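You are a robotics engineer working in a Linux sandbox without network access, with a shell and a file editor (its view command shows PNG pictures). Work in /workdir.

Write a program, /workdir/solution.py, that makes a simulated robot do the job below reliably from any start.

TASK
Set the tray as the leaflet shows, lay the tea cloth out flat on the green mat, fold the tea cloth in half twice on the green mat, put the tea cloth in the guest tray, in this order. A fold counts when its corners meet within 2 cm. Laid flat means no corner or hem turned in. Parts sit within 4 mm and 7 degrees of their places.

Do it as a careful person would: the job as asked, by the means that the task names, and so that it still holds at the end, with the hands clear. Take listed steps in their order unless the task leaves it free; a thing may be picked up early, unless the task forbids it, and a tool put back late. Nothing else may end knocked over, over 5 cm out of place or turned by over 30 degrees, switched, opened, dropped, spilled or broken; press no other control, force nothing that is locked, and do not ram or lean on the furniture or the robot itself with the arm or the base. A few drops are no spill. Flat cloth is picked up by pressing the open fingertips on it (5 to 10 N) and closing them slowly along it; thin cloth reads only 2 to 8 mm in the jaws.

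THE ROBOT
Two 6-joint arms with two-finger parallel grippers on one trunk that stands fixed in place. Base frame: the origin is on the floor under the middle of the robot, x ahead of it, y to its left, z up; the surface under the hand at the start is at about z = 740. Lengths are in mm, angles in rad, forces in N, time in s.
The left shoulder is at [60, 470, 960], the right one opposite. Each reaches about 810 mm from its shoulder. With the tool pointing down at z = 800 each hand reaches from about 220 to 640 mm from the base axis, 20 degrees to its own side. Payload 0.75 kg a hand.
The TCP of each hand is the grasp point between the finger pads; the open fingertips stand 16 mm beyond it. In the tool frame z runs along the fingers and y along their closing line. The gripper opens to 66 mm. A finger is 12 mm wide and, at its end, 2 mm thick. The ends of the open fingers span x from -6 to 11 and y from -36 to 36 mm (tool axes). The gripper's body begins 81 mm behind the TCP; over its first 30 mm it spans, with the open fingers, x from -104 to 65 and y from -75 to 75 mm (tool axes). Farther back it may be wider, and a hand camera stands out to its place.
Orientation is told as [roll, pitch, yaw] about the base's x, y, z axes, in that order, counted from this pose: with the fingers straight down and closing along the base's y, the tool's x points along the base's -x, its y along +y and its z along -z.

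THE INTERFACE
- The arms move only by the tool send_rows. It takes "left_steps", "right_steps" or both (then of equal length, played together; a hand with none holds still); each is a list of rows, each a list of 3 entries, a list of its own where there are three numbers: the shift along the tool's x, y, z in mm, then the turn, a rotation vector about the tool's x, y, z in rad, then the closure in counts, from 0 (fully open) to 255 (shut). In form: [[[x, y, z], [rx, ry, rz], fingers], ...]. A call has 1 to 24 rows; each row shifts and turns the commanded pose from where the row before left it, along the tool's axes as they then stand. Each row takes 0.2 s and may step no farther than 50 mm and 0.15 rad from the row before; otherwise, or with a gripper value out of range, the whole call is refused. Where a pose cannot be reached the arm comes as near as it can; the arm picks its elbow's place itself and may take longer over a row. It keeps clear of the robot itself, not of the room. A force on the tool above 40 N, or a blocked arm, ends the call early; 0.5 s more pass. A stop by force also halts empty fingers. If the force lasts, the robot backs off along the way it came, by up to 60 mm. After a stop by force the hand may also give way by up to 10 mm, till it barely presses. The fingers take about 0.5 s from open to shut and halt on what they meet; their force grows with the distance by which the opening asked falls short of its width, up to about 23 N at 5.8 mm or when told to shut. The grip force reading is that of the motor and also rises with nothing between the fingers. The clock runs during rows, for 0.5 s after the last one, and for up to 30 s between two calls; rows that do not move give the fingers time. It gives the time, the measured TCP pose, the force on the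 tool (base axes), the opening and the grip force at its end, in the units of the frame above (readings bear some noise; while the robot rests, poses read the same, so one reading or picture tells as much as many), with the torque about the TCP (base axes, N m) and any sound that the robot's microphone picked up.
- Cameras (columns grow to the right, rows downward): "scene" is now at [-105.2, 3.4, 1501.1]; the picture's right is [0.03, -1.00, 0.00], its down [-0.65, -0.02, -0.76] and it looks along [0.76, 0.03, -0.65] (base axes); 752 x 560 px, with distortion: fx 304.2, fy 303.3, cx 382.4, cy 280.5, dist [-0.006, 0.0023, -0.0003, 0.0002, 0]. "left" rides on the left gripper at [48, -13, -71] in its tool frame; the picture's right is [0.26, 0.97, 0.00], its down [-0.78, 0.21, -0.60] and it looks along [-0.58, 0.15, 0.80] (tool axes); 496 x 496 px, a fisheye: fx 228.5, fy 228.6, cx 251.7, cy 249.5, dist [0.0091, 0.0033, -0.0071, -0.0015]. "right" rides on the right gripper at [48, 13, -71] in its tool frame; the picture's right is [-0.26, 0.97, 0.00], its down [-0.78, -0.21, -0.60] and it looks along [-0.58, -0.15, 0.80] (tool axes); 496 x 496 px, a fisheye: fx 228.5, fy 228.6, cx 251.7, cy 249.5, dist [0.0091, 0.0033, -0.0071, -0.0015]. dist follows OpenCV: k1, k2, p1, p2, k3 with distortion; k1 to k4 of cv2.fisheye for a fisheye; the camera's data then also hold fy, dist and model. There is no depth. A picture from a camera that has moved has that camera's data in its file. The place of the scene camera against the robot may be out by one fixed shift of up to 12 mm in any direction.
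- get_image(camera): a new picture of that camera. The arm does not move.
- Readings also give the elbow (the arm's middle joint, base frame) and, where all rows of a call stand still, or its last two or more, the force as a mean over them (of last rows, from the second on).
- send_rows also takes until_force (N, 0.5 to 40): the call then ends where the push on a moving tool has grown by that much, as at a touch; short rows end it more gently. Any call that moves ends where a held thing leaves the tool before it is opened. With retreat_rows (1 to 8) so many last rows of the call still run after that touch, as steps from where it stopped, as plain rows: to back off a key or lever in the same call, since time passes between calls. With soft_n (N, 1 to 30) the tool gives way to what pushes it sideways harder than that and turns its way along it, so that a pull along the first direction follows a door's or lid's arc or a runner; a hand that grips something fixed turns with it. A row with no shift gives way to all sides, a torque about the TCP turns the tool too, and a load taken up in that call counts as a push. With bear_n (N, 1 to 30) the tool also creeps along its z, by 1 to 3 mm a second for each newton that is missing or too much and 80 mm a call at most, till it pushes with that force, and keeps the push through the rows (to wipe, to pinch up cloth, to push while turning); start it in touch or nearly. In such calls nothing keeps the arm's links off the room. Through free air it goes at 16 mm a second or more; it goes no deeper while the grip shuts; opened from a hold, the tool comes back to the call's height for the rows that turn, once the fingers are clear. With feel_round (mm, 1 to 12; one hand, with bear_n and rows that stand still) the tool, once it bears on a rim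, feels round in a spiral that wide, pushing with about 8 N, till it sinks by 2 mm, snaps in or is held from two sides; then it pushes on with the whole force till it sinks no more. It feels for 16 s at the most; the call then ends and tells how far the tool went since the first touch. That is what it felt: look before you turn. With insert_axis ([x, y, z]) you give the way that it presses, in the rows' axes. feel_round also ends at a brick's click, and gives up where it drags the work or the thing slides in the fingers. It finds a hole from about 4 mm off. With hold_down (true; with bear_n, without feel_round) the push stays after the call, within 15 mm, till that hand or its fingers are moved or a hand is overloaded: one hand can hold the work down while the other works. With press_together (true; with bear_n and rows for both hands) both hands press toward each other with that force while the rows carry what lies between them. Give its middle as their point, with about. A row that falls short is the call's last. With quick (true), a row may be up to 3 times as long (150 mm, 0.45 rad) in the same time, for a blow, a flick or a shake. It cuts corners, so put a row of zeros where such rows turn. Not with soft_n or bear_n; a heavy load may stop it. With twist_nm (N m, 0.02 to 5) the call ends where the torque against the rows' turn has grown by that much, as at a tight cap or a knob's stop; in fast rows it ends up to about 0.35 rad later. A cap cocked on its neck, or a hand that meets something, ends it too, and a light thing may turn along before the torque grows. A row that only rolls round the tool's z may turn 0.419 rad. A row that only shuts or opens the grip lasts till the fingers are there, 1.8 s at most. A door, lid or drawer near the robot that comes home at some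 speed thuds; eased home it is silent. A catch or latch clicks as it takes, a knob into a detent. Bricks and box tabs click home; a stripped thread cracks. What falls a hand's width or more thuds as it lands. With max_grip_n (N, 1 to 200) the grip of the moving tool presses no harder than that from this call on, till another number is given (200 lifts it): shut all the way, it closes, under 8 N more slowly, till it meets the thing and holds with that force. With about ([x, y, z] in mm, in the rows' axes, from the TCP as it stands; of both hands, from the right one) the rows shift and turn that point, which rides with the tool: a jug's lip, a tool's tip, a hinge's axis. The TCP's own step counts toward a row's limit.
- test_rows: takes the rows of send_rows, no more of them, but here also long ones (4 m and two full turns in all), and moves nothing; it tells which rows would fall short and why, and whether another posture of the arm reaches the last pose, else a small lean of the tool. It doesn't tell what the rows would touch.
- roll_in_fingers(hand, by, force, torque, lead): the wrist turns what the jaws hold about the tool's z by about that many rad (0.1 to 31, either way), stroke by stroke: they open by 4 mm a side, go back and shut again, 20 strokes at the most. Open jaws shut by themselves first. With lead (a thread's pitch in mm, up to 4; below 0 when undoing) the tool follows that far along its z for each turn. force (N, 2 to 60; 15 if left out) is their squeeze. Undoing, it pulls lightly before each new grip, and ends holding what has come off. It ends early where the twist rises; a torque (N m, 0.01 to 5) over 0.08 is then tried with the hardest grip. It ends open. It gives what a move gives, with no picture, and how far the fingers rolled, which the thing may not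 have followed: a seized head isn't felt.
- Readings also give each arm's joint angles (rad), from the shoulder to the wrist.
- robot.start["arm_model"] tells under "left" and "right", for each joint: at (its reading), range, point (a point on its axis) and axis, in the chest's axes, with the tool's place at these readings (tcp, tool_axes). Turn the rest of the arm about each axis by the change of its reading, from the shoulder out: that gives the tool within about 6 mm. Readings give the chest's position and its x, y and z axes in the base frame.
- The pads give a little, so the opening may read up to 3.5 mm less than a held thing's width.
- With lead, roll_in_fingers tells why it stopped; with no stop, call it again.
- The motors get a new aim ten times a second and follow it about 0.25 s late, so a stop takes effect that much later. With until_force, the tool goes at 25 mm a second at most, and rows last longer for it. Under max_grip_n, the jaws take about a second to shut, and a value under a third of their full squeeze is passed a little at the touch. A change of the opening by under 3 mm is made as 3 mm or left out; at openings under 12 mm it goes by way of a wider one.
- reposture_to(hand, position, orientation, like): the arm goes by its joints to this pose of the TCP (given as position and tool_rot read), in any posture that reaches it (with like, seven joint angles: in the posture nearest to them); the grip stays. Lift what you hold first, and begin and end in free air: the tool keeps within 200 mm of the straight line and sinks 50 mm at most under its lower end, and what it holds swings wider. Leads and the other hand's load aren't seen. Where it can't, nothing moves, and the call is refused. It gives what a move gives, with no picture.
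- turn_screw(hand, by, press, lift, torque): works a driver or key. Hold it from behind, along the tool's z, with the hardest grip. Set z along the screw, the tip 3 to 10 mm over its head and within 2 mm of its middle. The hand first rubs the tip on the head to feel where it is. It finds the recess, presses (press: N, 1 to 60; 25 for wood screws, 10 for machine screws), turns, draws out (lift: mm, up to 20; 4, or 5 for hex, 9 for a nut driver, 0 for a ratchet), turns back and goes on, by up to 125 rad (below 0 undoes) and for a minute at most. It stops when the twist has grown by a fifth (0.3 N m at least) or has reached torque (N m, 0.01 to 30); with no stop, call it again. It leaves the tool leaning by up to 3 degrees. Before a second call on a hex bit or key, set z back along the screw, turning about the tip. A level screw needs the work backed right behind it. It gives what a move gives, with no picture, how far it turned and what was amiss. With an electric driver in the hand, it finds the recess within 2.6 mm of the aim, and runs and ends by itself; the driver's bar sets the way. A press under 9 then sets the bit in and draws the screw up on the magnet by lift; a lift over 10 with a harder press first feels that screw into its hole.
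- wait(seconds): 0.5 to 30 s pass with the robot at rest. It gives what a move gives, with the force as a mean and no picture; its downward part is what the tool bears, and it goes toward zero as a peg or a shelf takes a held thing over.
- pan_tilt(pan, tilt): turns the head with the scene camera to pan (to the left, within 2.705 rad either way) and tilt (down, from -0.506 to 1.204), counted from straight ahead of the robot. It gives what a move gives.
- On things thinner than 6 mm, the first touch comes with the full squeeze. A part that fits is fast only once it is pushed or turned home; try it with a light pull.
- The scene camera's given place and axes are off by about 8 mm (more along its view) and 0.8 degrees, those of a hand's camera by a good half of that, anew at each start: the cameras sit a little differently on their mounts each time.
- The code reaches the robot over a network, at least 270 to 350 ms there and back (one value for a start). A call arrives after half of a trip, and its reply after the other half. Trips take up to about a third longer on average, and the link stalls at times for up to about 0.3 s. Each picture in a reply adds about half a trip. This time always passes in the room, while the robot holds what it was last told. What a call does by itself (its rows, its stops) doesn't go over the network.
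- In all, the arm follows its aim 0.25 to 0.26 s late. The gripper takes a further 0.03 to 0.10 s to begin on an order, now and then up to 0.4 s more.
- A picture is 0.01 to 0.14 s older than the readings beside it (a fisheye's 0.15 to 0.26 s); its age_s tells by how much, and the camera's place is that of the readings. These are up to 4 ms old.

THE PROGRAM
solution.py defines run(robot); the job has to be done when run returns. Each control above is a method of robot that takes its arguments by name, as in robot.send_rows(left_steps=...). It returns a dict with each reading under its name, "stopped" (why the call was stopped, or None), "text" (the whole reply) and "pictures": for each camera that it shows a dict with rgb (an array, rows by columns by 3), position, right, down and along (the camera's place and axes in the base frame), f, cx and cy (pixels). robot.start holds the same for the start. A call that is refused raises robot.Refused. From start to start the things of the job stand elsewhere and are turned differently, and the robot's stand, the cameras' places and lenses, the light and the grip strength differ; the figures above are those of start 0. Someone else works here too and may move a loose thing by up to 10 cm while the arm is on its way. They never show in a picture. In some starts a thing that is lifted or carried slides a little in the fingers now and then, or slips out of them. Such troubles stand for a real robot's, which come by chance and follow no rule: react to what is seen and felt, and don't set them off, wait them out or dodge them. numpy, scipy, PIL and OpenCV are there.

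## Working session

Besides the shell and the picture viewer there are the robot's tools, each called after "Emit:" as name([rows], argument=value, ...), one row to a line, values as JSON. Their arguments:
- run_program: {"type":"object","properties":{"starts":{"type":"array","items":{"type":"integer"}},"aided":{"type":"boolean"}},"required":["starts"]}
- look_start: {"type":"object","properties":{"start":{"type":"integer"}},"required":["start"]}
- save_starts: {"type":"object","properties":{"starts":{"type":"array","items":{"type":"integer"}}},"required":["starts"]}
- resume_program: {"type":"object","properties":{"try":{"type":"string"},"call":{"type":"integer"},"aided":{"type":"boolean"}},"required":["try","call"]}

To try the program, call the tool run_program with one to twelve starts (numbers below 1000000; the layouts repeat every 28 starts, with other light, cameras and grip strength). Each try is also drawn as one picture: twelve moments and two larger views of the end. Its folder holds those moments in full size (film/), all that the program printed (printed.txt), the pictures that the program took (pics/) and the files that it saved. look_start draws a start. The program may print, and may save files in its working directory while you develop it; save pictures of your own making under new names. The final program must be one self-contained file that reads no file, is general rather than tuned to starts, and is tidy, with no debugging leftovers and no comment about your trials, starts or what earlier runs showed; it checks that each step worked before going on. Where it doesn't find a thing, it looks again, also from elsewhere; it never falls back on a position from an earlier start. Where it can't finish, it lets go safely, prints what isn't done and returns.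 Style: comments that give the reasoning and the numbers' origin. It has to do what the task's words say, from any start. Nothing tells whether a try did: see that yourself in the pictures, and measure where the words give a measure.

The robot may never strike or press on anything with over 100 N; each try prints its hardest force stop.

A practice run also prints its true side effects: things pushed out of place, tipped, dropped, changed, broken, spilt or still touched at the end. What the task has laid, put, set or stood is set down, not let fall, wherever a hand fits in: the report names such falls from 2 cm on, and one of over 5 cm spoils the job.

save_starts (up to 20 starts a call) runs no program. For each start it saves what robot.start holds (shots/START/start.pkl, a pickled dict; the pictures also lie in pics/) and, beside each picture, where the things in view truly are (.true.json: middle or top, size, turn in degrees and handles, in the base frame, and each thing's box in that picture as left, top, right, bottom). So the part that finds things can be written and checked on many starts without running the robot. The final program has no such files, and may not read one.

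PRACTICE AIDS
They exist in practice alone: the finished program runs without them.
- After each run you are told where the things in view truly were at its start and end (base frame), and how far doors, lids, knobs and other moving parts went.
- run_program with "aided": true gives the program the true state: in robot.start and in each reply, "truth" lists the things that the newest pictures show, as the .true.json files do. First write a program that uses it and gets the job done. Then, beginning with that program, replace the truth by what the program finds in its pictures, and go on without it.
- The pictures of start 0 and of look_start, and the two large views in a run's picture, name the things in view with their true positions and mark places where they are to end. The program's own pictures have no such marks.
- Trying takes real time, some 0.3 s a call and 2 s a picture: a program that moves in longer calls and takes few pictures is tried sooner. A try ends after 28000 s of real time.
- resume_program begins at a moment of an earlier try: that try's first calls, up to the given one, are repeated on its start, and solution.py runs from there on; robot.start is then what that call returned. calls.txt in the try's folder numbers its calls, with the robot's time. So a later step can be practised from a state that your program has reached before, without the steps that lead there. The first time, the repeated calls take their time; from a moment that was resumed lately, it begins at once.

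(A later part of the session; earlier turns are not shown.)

```bash
cd /workdir; grep -h "measure\|release" runs/085_start28/out.txt | cut -c1-190; grep -h measure runs/085_start31/out.txt | cut -c1-190 | grep -v bowl
```

```text
[33] measure drip bowl (1.0, 0.02) true [534.8 493.5 740. ] tilt 0 guess [1.2 2.5 0. ] seen (array([-1.6, -1.4, -0.1]), 0) 54
[42] measure drip bowl (6.0, 0.02) true [535.8 492.5 740. ] tilt 0 guess [-2.6 -1.  -0.1] seen (array([-2.6, -1.9,  1.4]), 0) 54
[49] measure drip bowl (6.0, 0.02) true [394.6 -40.7 740.5] tilt 1 guess [-0.1 -0.3  9.3] seen (array([-5.3,  5.7,  5.1]), 0) 37
[51] release left F [-3.7  3.9  0. ] off [2.6 0.3 0. ] 0 770.00
[62] measure drip bowl (1.0, 0.02) true [402.6 -39.7 740. ] tilt 0 guess [ 0.7 -1.6  0. ] seen (array([-0.2,  0.1, -0.3]), 0) 71
[71] measure drip bowl (6.0, 0.02) true [401.6 -38.7 740. ] tilt 0 guess [ 0.7 -0.6 -0.3] seen (array([-0.3,  0.2, -0.1]), 0) 70
[77] measure drip bowl (6.0, 0.02) true [ 553.3 -253.6  770.5] tilt 0 guess [0.5 0.8 0.2] seen (array([-0. ,  0.1,  0.7]), 0) 54
[97] release right F [-1.1 -0.7  0.4] off [-0.2  0.7  0. ] 1 777.00
[101] measure drip bowl (6.0, 0.2) true [ 552.3 -251.6  746. ] tilt 0 guess [ 0.5 -0.1  0. ] seen (array([ 0.1,  0.5, -0.8]), 1) 72
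[106] measure tea mug (1.0, 0.02) true [663.  200.7 740. ] tilt 0 guess [-76.1  43.8   0. ] seen None 7
[109] measure tea mug (1.0, 0.02) true [663.  200.7 740. ] tilt 0 guess [ 0.5 -0.9  0. ] seen (array([-0.8,  0.3, -1.3]), 1) 67
[119] measure tea mug (6.0, 0.02) true [665.  201.7 740. ] tilt 0 guess [ 0.2  1.1 -1.2] seen None 20
[127] measure tea mug (6.0, 0.02) true [400.6 -40.7 747. ] tilt 2 guess [-0.7 -0.4  1.9] seen None 18
[129] release left F [-0.9  1.   1.4] off [1.6 0.3 0. ] 1 815.00
[140] measure tea mug (1.0, 0.02) true [402.6 -39.7 740. ] tilt 0 guess [ 0.1 -1.8  0. ] seen (array([ 0.1,  0.8, -0.8]), 1) 61
[149] measure tea mug (6.0, 0.02) true [401.6 -39.7 740. ] tilt 0 guess [ 1.6  0.3 -0.8] seen (array([ 0.5,  1.2, -0.5]), 0) 69
[155] measure tea mug (6.0, 0.02) true [ 553.8 -348.6  771. ] tilt 0 guess [ 1.7 -0.1 -0.7] seen (array([ 0.4,  0.7, -0.8]), 0) 71
[162] release right F [ 1.  -1.1  0.2] off [-3.   0.4  1. ] 0 821.00
[166] measure tea mug (6.0, 0.2) true [ 549.8 -348.6  746. ] tilt 0 guess [ 1.4 -0.7  0. ] seen (array([ 1. , -0.1, -1.7]), 2) 72
[171] measure tea infuser (1.0, 0.02) true [742.9 344.3 740. ] tilt 0 guess [0.3 1.7 0. ] seen (array([-0.3, -0.1, -0.9]), 1) 60
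[178] measure tea infuser (6.0, 0.02) true [742.9 345.3 740. ] tilt 0 guess [-0.3 -0.8 -0.9] seen (array([ 1.6, -0.3, -2.2]), 0) 54
[185] measure tea infuser (6.0, 0.02) true [403.6 -36.7 752. ] tilt 1 guess [-0.2  0.1  0.8] seen (array([-0.8,  0.1,  0.1]), 1) 72
[187] release left F [-1.5  4.2  1.4] off [ 7.6 -2.7  0. ] 1 790.00
[198] measure tea infuser (1.0, 0.02) true [407.6 -42.7 740. ] tilt 0 guess [ 0.4 -0.4  0. ] seen (array([ 0.6,  0.6, -0.4]), 0) 72
[206] measure tea infuser (6.0, 0.02) true [406.6 -41.7 740. ] tilt 0 guess [ 1.7 -0.2 -0.4] seen (array([ 0.7,  0.2, -0.4]), 0) 70
[213] measure tea infuser (6.0, 0.02) true [ 549.8 -348.6  833.5] tilt 1 guess [ 2.4 -0.2 -0.1] seen (array([ 0.8,  0.2, -0.2]), 0) 72
[221] release right F [-0.7 -0.7  5.2] off [-1.2  0.2  2. ] 1 832.00
[225] measure tea infuser (6.0, 0.2) true [ 548.8 -348.6  780. ] tilt 0 guess [ 1.3 -0.4  0. ] seen (array([ 0.6,  0.2, -0. ]), 0) 72
[230] measure mug lid (1.0, 0.02) true [628.9 350.9 740. ] tilt 0 guess [-2.9 -0.9  0. ] seen None 27
[238] measure mug lid (6.0, 0.02) true [629.9 351.9 740. ] tilt 0 guess [-0.7 -0.7  0. ] seen (array([ 1.5, -0.4, -5.5]), 0) 50
[245] measure mug lid (6.0, 0.02) true [402.6 -43.7 745. ] tilt 1 guess [ 0.2 -0.1 12.3] seen None 12
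[247] release left F [ 0.4 -1.4  9.8] off [ 0.6 -1.7  0. ] 0 768.00
[258] measure mug lid (1.0, 0.02) true [401.6 -42.7 740. ] tilt 0 guess [-2.2 -0.4  0. ] seen (array([-0.6,  0.6, -0.3]), 0) 53
[267] measure mug lid (6.0, 0.02) true [400.6 -41.7 740. ] tilt 0 guess [ 1.  -0.5 -0.2] seen (array([ 0.5,  0.9, -2.3]), 0) 47
[274] measure mug lid (6.0, 0.02) true [ 547.8 -348.6  841. ] tilt 0 guess [ 0.8 -0.7  0. ] seen (array([ 1.1,  0.6, -4.4]), 0) 45
[281] release right F [-1.  -0.8 -0.1] off [0.3 1.4 2. ] 0 853.00
[285] measure mug lid (6.0, 0.2) true [ 548.8 -346.6  822. ] tilt 0 guess [ 0.1 -1.7  1. ] seen (array([ 0.5, -0.1, -2.5]), 4) 72
[90] measure tea mug (1.0, 0.02) true [673.5 143.  740. ] tilt 0 guess [ 0.5 -0.   0. ] seen (array([-0.1,  0.6, -1.2]), 1) 53
[101] measure tea mug (6.0, 0.02) true [674.5 142.  740. ] tilt 0 guess [-1.3  1.  -1.2] seen (array([ 1.2, -0. , -1.5]), 0) 66
[107] measure tea mug (6.0, 0.02) true [402.9 -41.1 749.5] tilt 1 guess [-1.   1.  -0.4] seen (array([ 0.4, -0.3, -0.5]), 0) 56
[120] measure tea mug (1.0, 0.02) true [403.9 -46.1 740. ] tilt 0 guess [ 0.1 -1.   0. ] seen (array([ 1.3,  0.6, -0.9]), 1) 65
[131] measure tea mug (6.0, 0.02) true [404.8 -47.1 740. ] tilt 0 guess [ 0.7  1.4 -0.9] seen (array([ 1.4,  0.9, -0.5]), 0) 72
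[138] measure tea mug (6.0, 0.02) true [ 559.6 -454.6  770.5] tilt 1 guess [-0.3  0.9 -0.6] seen (array([ 0.1, -1.2, -0.6]), 0) 69
[149] measure tea mug (6.0, 0.2) true [ 554.6 -453.6  746. ] tilt 0 guess [ 2.3 -0.6  0. ] seen (array([ 1. , -0.6, -1.4]), 1) 72
[154] measure tea infuser (1.0, 0.02) true [544.4 140.5 740. ] tilt 0 guess [-0.4 -0.5  0. ] seen (array([ 0.2,  0.4, -0.7]), 1) 56
[161] measure tea infuser (6.0, 0.02) true [544.4 140.5 740. ] tilt 0 guess [ 0.   0.1 -0.7] seen (array([ 1.1, -0.9, -2. ]), 0) 50
[167] measure tea infuser (6.0, 0.02) true [401.9 -45.1 759. ] tilt 1 guess [ 0.2  1.1 -0.3] seen (array([-0.2,  1.3, -0.6]), 0) 70
[180] measure tea infuser (1.0, 0.02) true [401.9 -43.1 740. ] tilt 0 guess [ 2.1 -0.1  0. ] seen (array([ 0.9,  0.2, -0.5]), 0) 72
[191] measure tea infuser (6.0, 0.02) true [402.9 -43.1 740.5] tilt 1 guess [ 0.4 -0.1 -1.1] seen (array([ 1.2, -0.3, -0.7]), 0) 72
[198] measure tea infuser (6.0, 0.02) true [ 550.5 -455.6  829.5] tilt 2 guess [-0.8  0.3 -0.4] seen (array([ 0.3, -1.3,  0.1]), 0) 68
[209] measure tea infuser (6.0, 0.2) true [ 555.6 -451.6  780. ] tilt 0 guess [-1.2 -2.   0. ] seen (array([ 0.2, -0.7,  0.4]), 1) 62
[214] measure mug lid (1.0, 0.02) true [625.8 259.2 740. ] tilt 0 guess [-4.2 -0.4  0. ] seen None 24
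[225] measure mug lid (6.0, 0.02) true [625.8 259.2 740. ] tilt 1 guess [ 0.3  0.5 -0. ] seen (array([ 2. ,  0.3, -5.8]), 0) 54
[231] measure mug lid (6.0, 0.02) true [400.9 -38.1 754.5] tilt 1 guess [ 0.5 -0.2  1.4] seen None 28
[244] measure mug lid (1.0, 0.02) true [399.9 -42.1 740. ] tilt 0 guess [-1.1 -0.7  0. ] seen (array([ 0.5, -0.3, -0.3]), 0) 51
[255] measure mug lid (6.0, 0.02) true [401.9 -41.1 740. ] tilt 0 guess [-1.5 -1.1 -0.4] seen (array([ 0.5,  0. , -2.4]), 0) 42
[262] measure mug lid (6.0, 0.02) true [ 555.6 -450.6  839.5] tilt 1 guess [-2.1  0.1  0.1] seen (array([ 2.1, -1.3, -4.7]), 0) 41
[292] measure mug lid (6.0, 0.2) true [ 557.6 -450.6  822. ] tilt 0 guess [-1.8 -1.   1. ] seen (array([-3.6, -1.5, -0.7]), 7) 58
```

```bash
cd /workdir && for s in 9 14 18 21 26; do echo == $s; awk '/> first_fold/{f=1} f&&/> (hang|draw)/{exit} f' runs/085_start$s/out.txt | grep -v "SNAP\|trying\|press\|STOP" | cut -c1-210; done
```

```text
== 9
[97] > first_fold
[101] aim off [0.9, -1.2]
[116] pinched [2.2, 2.2]
[120] halves ('l', 'true', [-112.0, 106.0], [741.0, 743.0], 'seen', False) ('r', 'true', [-110.0, 112.0], [741.0, 745.0], 'seen', False)
[131] SURVEY first_fold t 296 area 0.48 box 156 308 0.52 756.00 [[472, 206, 745], [471, -94, 741], [474, -98, 745], [467, 202, 746]] [300, 300, 6, 5, 304, 296]
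[131] strip [402.4  47.3  -0. ] (array([149. , 147.7]), array([293.3, 306.2]))
[131] > second_fold
[159] scooped 0 tips [[365, -95, 836], [434, -139, 801]] w [1.9, 63.4] C [[463, 188, 746], [474, -111, 742], [455, -124, 753], [462, 176, 745]] [299, 300, 12, 23] 844.00
[163] scooped 0 tips [[365, -95, 836], [431, -138, 800]] w [1.9, 63.4] C [[463, 188, 746], [474, -111, 743], [454, -124, 754], [462, 176, 745]] [299, 300, 12, 24] 844.00
[168] > recover the strip's corners could not be gripped together
[173] SURVEY recover t 383 area 0.47 box 150 308 0.52 759.00 [[457, 193, 745], [490, -100, 741], [478, -113, 748], [457, 181, 745]] [295, 295, 12, 18, 307, 283]
[173] strip None (array([116., 153.]), array([300.2, 311.5]))
[175] SURVEY recover t 384 area 0.47 box 151 308 0.52 759.00 [[457, 193, 745], [490, -100, 741], [478, -113, 748], [457, 181, 745]] [295, 295, 12, 18, 307, 283]
== 14
[87] > first_fold
[91] aim off [2.3, -2.1]
[98] pinched [2.3, 2.3]
[102] halves ('l', 'true', [-110.0, 103.0], [741.0, 744.0], 'seen', False) ('r', 'true', [-108.0, 109.0], [741.0, 744.0], 'seen', False)
[113] SURVEY first_fold t 268 area 0.48 box 157 309 0.52 756.00 [[473, 127, 744], [475, -173, 741], [474, -176, 746], [468, 124, 745]] [300, 300, 6, 3, 303, 297]
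[113] strip [402.8 -28.4   0. ] (array([148.5, 150.5]), array([301.4, 303.8]))
[113] > second_fold
[132] scooped 0 tips [[364, -139, 840], [426, -165, 765]] w [3.4, 63.1] C [[465, 94, 745], [446, -159, 759], [388, -160, 776], [460, 90, 745]] [254, 260, 6, 58] 853.00
[136] scooped 0 tips [[364, -139, 841], [434, -213, 800]] w [3.4, 63.1] C [[465, 94, 745], [446, -159, 758], [389, -160, 777], [460, 90, 745]] [254, 260, 6, 57] 854.00
[141] > recover the strip's corners could not be gripped together
[146] SURVEY recover t 356 area 0.43 box 151 295 0.48 775.00 [[464, 94, 745], [440, -202, 741], [385, -168, 742], [459, 90, 745]] [297, 268, 6, 65, 274, 293]
[146] strip None None
[148] SURVEY recover t 357 area 0.43 box 151 295 0.48 775.00 [[464, 94, 745], [440, -202, 741], [385, -168, 742], [459, 90, 745]] [297, 268, 6, 65, 274, 293]
== 18
[122] > first_fold
[126] aim off [-1.7, -2.9]
[135] pinched [2.3, 2.3]
[139] halves ('l', 'true', [-108.0, 112.0], [741.0, 741.0], 'seen', False) ('r', 'true', [-112.0, 104.0], [746.0, 741.0], 'seen', False)
[150] SURVEY first_fold t 348 area 0.48 box 158 308 0.52 756.00 [[471, -112, 742], [469, -105, 743], [474, 189, 742], [472, 187, 741]] [7, 3, 299, 294, 301, 292]
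[150] strip [403.7  41.1   0. ] (array([143.4, 152. ]), array([298.7, 304.2]))
[150] > slide_for_pick
[150] > stroke {'left': ([393.0, 156.0], [1.0, 19.0]), 'right': ([394.0, -74.0], [-1.0, 19.0])}
[161] SURVEY stroke t 371 area 0.48 box 158 307 0.51 756.00 [[468, -94, 742], [466, -88, 743], [474, 205, 742], [471, 203, 741]] [6, 4, 297, 293, 299, 291]
[161] strip [401.6  58.5   0. ] (array([143.4, 152.8]), array([302.7, 297.2]))
[161] > second_fold
[185] scooped 0 tips [[352, -68, 837], [437, -125, 805]] w [2.3, 61.8] C [[435, -117, 741], [411, -107, 757], [464, 179, 742], [461, 179, 741]] [26, 3, 297, 291] 847.00
[189] scooped 0 tips [[352, -68, 838], [431, -128, 798]] w [2.3, 61.8] C [[434, -117, 741], [411, -107, 757], [464, 179, 742], [461, 179, 741]] [25, 3, 297, 291] 847.00
[194] > recover the strip's corners could not be gripped together
[198] SURVEY recover t 446 area 0.46 box 156 303 0.50 759.00 [[458, -114, 742], [438, -106, 745], [461, 178, 742], [458, 178, 741]] [22, 3, 292, 285, 292, 285]
[198] strip None (array([132.8, 153.5]), array([294.6, 291.1]))
[200] SURVEY recover t 448 area 0.46 box 155 302 0.50 759.00 [[458, -114, 742], [438, -106, 745], [461, 178, 742], [458, 178, 741]] [22, 3, 292, 285, 292, 285]
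== 21
[112] > first_fold
[116] aim off [0.4, 0.6]
[122] pinched [2.2, 2.2]
[126] halves ('l', 'true', [-110.0, 111.0], [741.0, 741.0], 'seen', False) ('r', 'true', [-115.0, 106.0], [741.0, 746.0], 'seen', False)
[137] SURVEY first_fold t 316 area 0.47 box 156 310 0.52 756.00 [[472, -197, 746], [470, -190, 749], [474, 106, 742], [473, 105, 741]] [7, 1, 302, 296, 303, 295]
[137] strip [404.8 -44.6   0. ] (array([146.3, 151.8]), array([299., 306.]))
[137] > slide_for_pick
[137] > stroke {'left': ([394.0, 70.0], [-1.0, 12.0]), 'right': ([396.0, -160.0], [-3.0, 12.0])}
[146] SURVEY stroke t 337 area 0.47 box 156 309 0.52 756.00 [[469, -186, 747], [468, -179, 750], [472, 115, 742], [471, 114, 741]] [7, 1, 300, 294, 301, 293]
[146] strip [402.5 -34.3   0. ] (array([145.4, 151.9]), array([298.7, 303.8]))
[146] > second_fold
[163] scooped 1 tips [[359, -141, 841], [434, -163, 750]] w [1.9, 2.4] C [[459, -187, 784], [457, -189, 788], [472, 81, 742], [470, 79, 741]] [3, 3, 266, 270] 850.00
[164] picked tips [[359, -141, 841], [434, -163, 750]] w [1.9, 2.4] C [[459, -187, 784], [457, -189, 788], [472, 81, 742], [470, 79, 741]] [3, 3, 266, 270] 850.00
[164] tilt 0.72 in hand [[-25.0, 4.0, -42.0], [-23.0, 5.0, -46.0]]
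[171] foot goal [478.  -97.4  -0. ] seen [499.8 -61.7   0.2] 0.22 true [[458, 36, 916], [452, 35, 919], [506, -60, 743], [491, -66, 744]] [6, 16, 107, 109]
[174] corners seen [[505.0, -50.0], [504.0, -51.0]] true [[486, -25, 875], [482, -26, 879], [506, -52, 743], [490, -59, 744]] [4, 17, 34, 35]
[184] SURVEY second_fold t 430 area 0.24 box 166 163 0.27 772.00 [[497, -87, 744], [496, -85, 749], [503, -53, 741], [484, -63, 742]] [2, 21, 27, 33, 35, 25]
[184] packet [414.  -11.6   0.1] (array([167. , 163.2]), 0.9706783979013152)
[184] strip None None
[184] > into_tray
[194] pinched [4.1]
[203] SURVEY into_tray t 481 area 0.28 box 161 183 0.29 778.00 [[508, -322, 750], [506, -323, 756], [469, -305, 749], [484, -339, 747]] [2, 37, 29, 41, 43, 27]
[203] packet None (array([161.7, 183.6]), 1.121557204954678)
[203] strip None None
[205] SURVEY into_tray t 483 area 0.28 box 161 183 0.29 778.00 [[508, -322, 750], [506, -323, 756], [469, -305, 749], [484, -339, 747]] [2, 37, 29, 41, 43, 27]
== 26
[109] > first_fold
[113] aim off [-1.5, -0.1]
[131] pinched [2.3, 2.3]
[135] halves ('l', 'true', [-108.0, 112.0], [744.0, 741.0], 'seen', False) ('r', 'true', [-108.0, 112.0], [745.0, 744.0], 'seen', False)
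[146] SURVEY first_fold t 326 area 0.49 box 156 309 0.53 755.00 [[473, 127, 742], [471, 123, 741], [469, -174, 742], [466, -170, 748]] [4, 5, 297, 297, 301, 293]
[146] strip [401.3 -25.3   0. ] (array([150. , 150.3]), array([302.3, 301.6]))
[146] > second_fold
[163] scooped 1 tips [[365, -144, 839], [428, -152, 749]] w [1.9, 2.9] C [[468, 115, 742], [466, 112, 741], [456, -163, 742], [460, -157, 768]] [4, 7, 272, 275] 841.00
[164] picked tips [[365, -144, 839], [428, -152, 749]] w [1.9, 2.9] C [[468, 115, 742], [466, 112, 741], [456, -163, 742], [460, -157, 768]] [4, 7, 272, 275] 841.00
[164] tilt 0.84 in hand [[-27.0, -14.0, -2.0], [-31.0, 8.0, -18.0]]
[171] foot goal [ 480.4 -102.4   -0. ] seen [ 478.3 -106.    -0. ] -0.03 true [[479, -109, 742], [477, -108, 744], [457, 66, 870], [455, 59, 901]] [2, 7, 170, 175]
[174] corners seen [[477.0, -107.0], [476.0, -109.0]] true [[478, -109, 742], [477, -108, 745], [477, -34, 831], [473, -41, 861]] [1, 8, 68, 74]
[183] SURVEY second_fold t 419 area 0.26 box 168 150 0.28 765.00 [[436, -129, 741], [433, -129, 743], [446, -130, 741], [422, -125, 756]] [3, 25, 15, 13, 10, 12]
[183] packet [372.3 -52.5  -0. ] (array([168.3, 150.1]), 1.0276201005046481)
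[183] strip None None
[183] > into_tray
[195] pinched [2.3]
[205] SURVEY into_tray t 469 area 0.29 box 160 202 0.30 779.00 [[420, -261, 756], [422, -266, 761], [461, -303, 759], [458, -327, 762]] [5, 24, 76, 54, 59, 71]
[205] packet None (array([160.9, 202.8]), 1.1429932499913498)
[205] strip None None
[207] SURVEY into_tray t 470 area 0.29 box 160 203 0.30 779.00 [[420, -261, 756], [422, -266, 761], [461, -303, 759], [458, -327, 762]] [5, 24, 76, 54, 59, 71]
```

```bash
cd /workdir; wc -l src/*.py
```

```text
   154 src/10_geometry.py
   162 src/20_pictures.py
   194 src/30_calibration.py
   317 src/40_arms.py
    98 src/50_room.py
   126 src/60_seeing_parts.py
   320 src/65_setting.py
   147 src/70_seeing_cloth.py
   255 src/80_cloth.py
   255 src/82_spreading.py
   332 src/84_folding.py
    78 src/86_cloth.py
  2438 total
```

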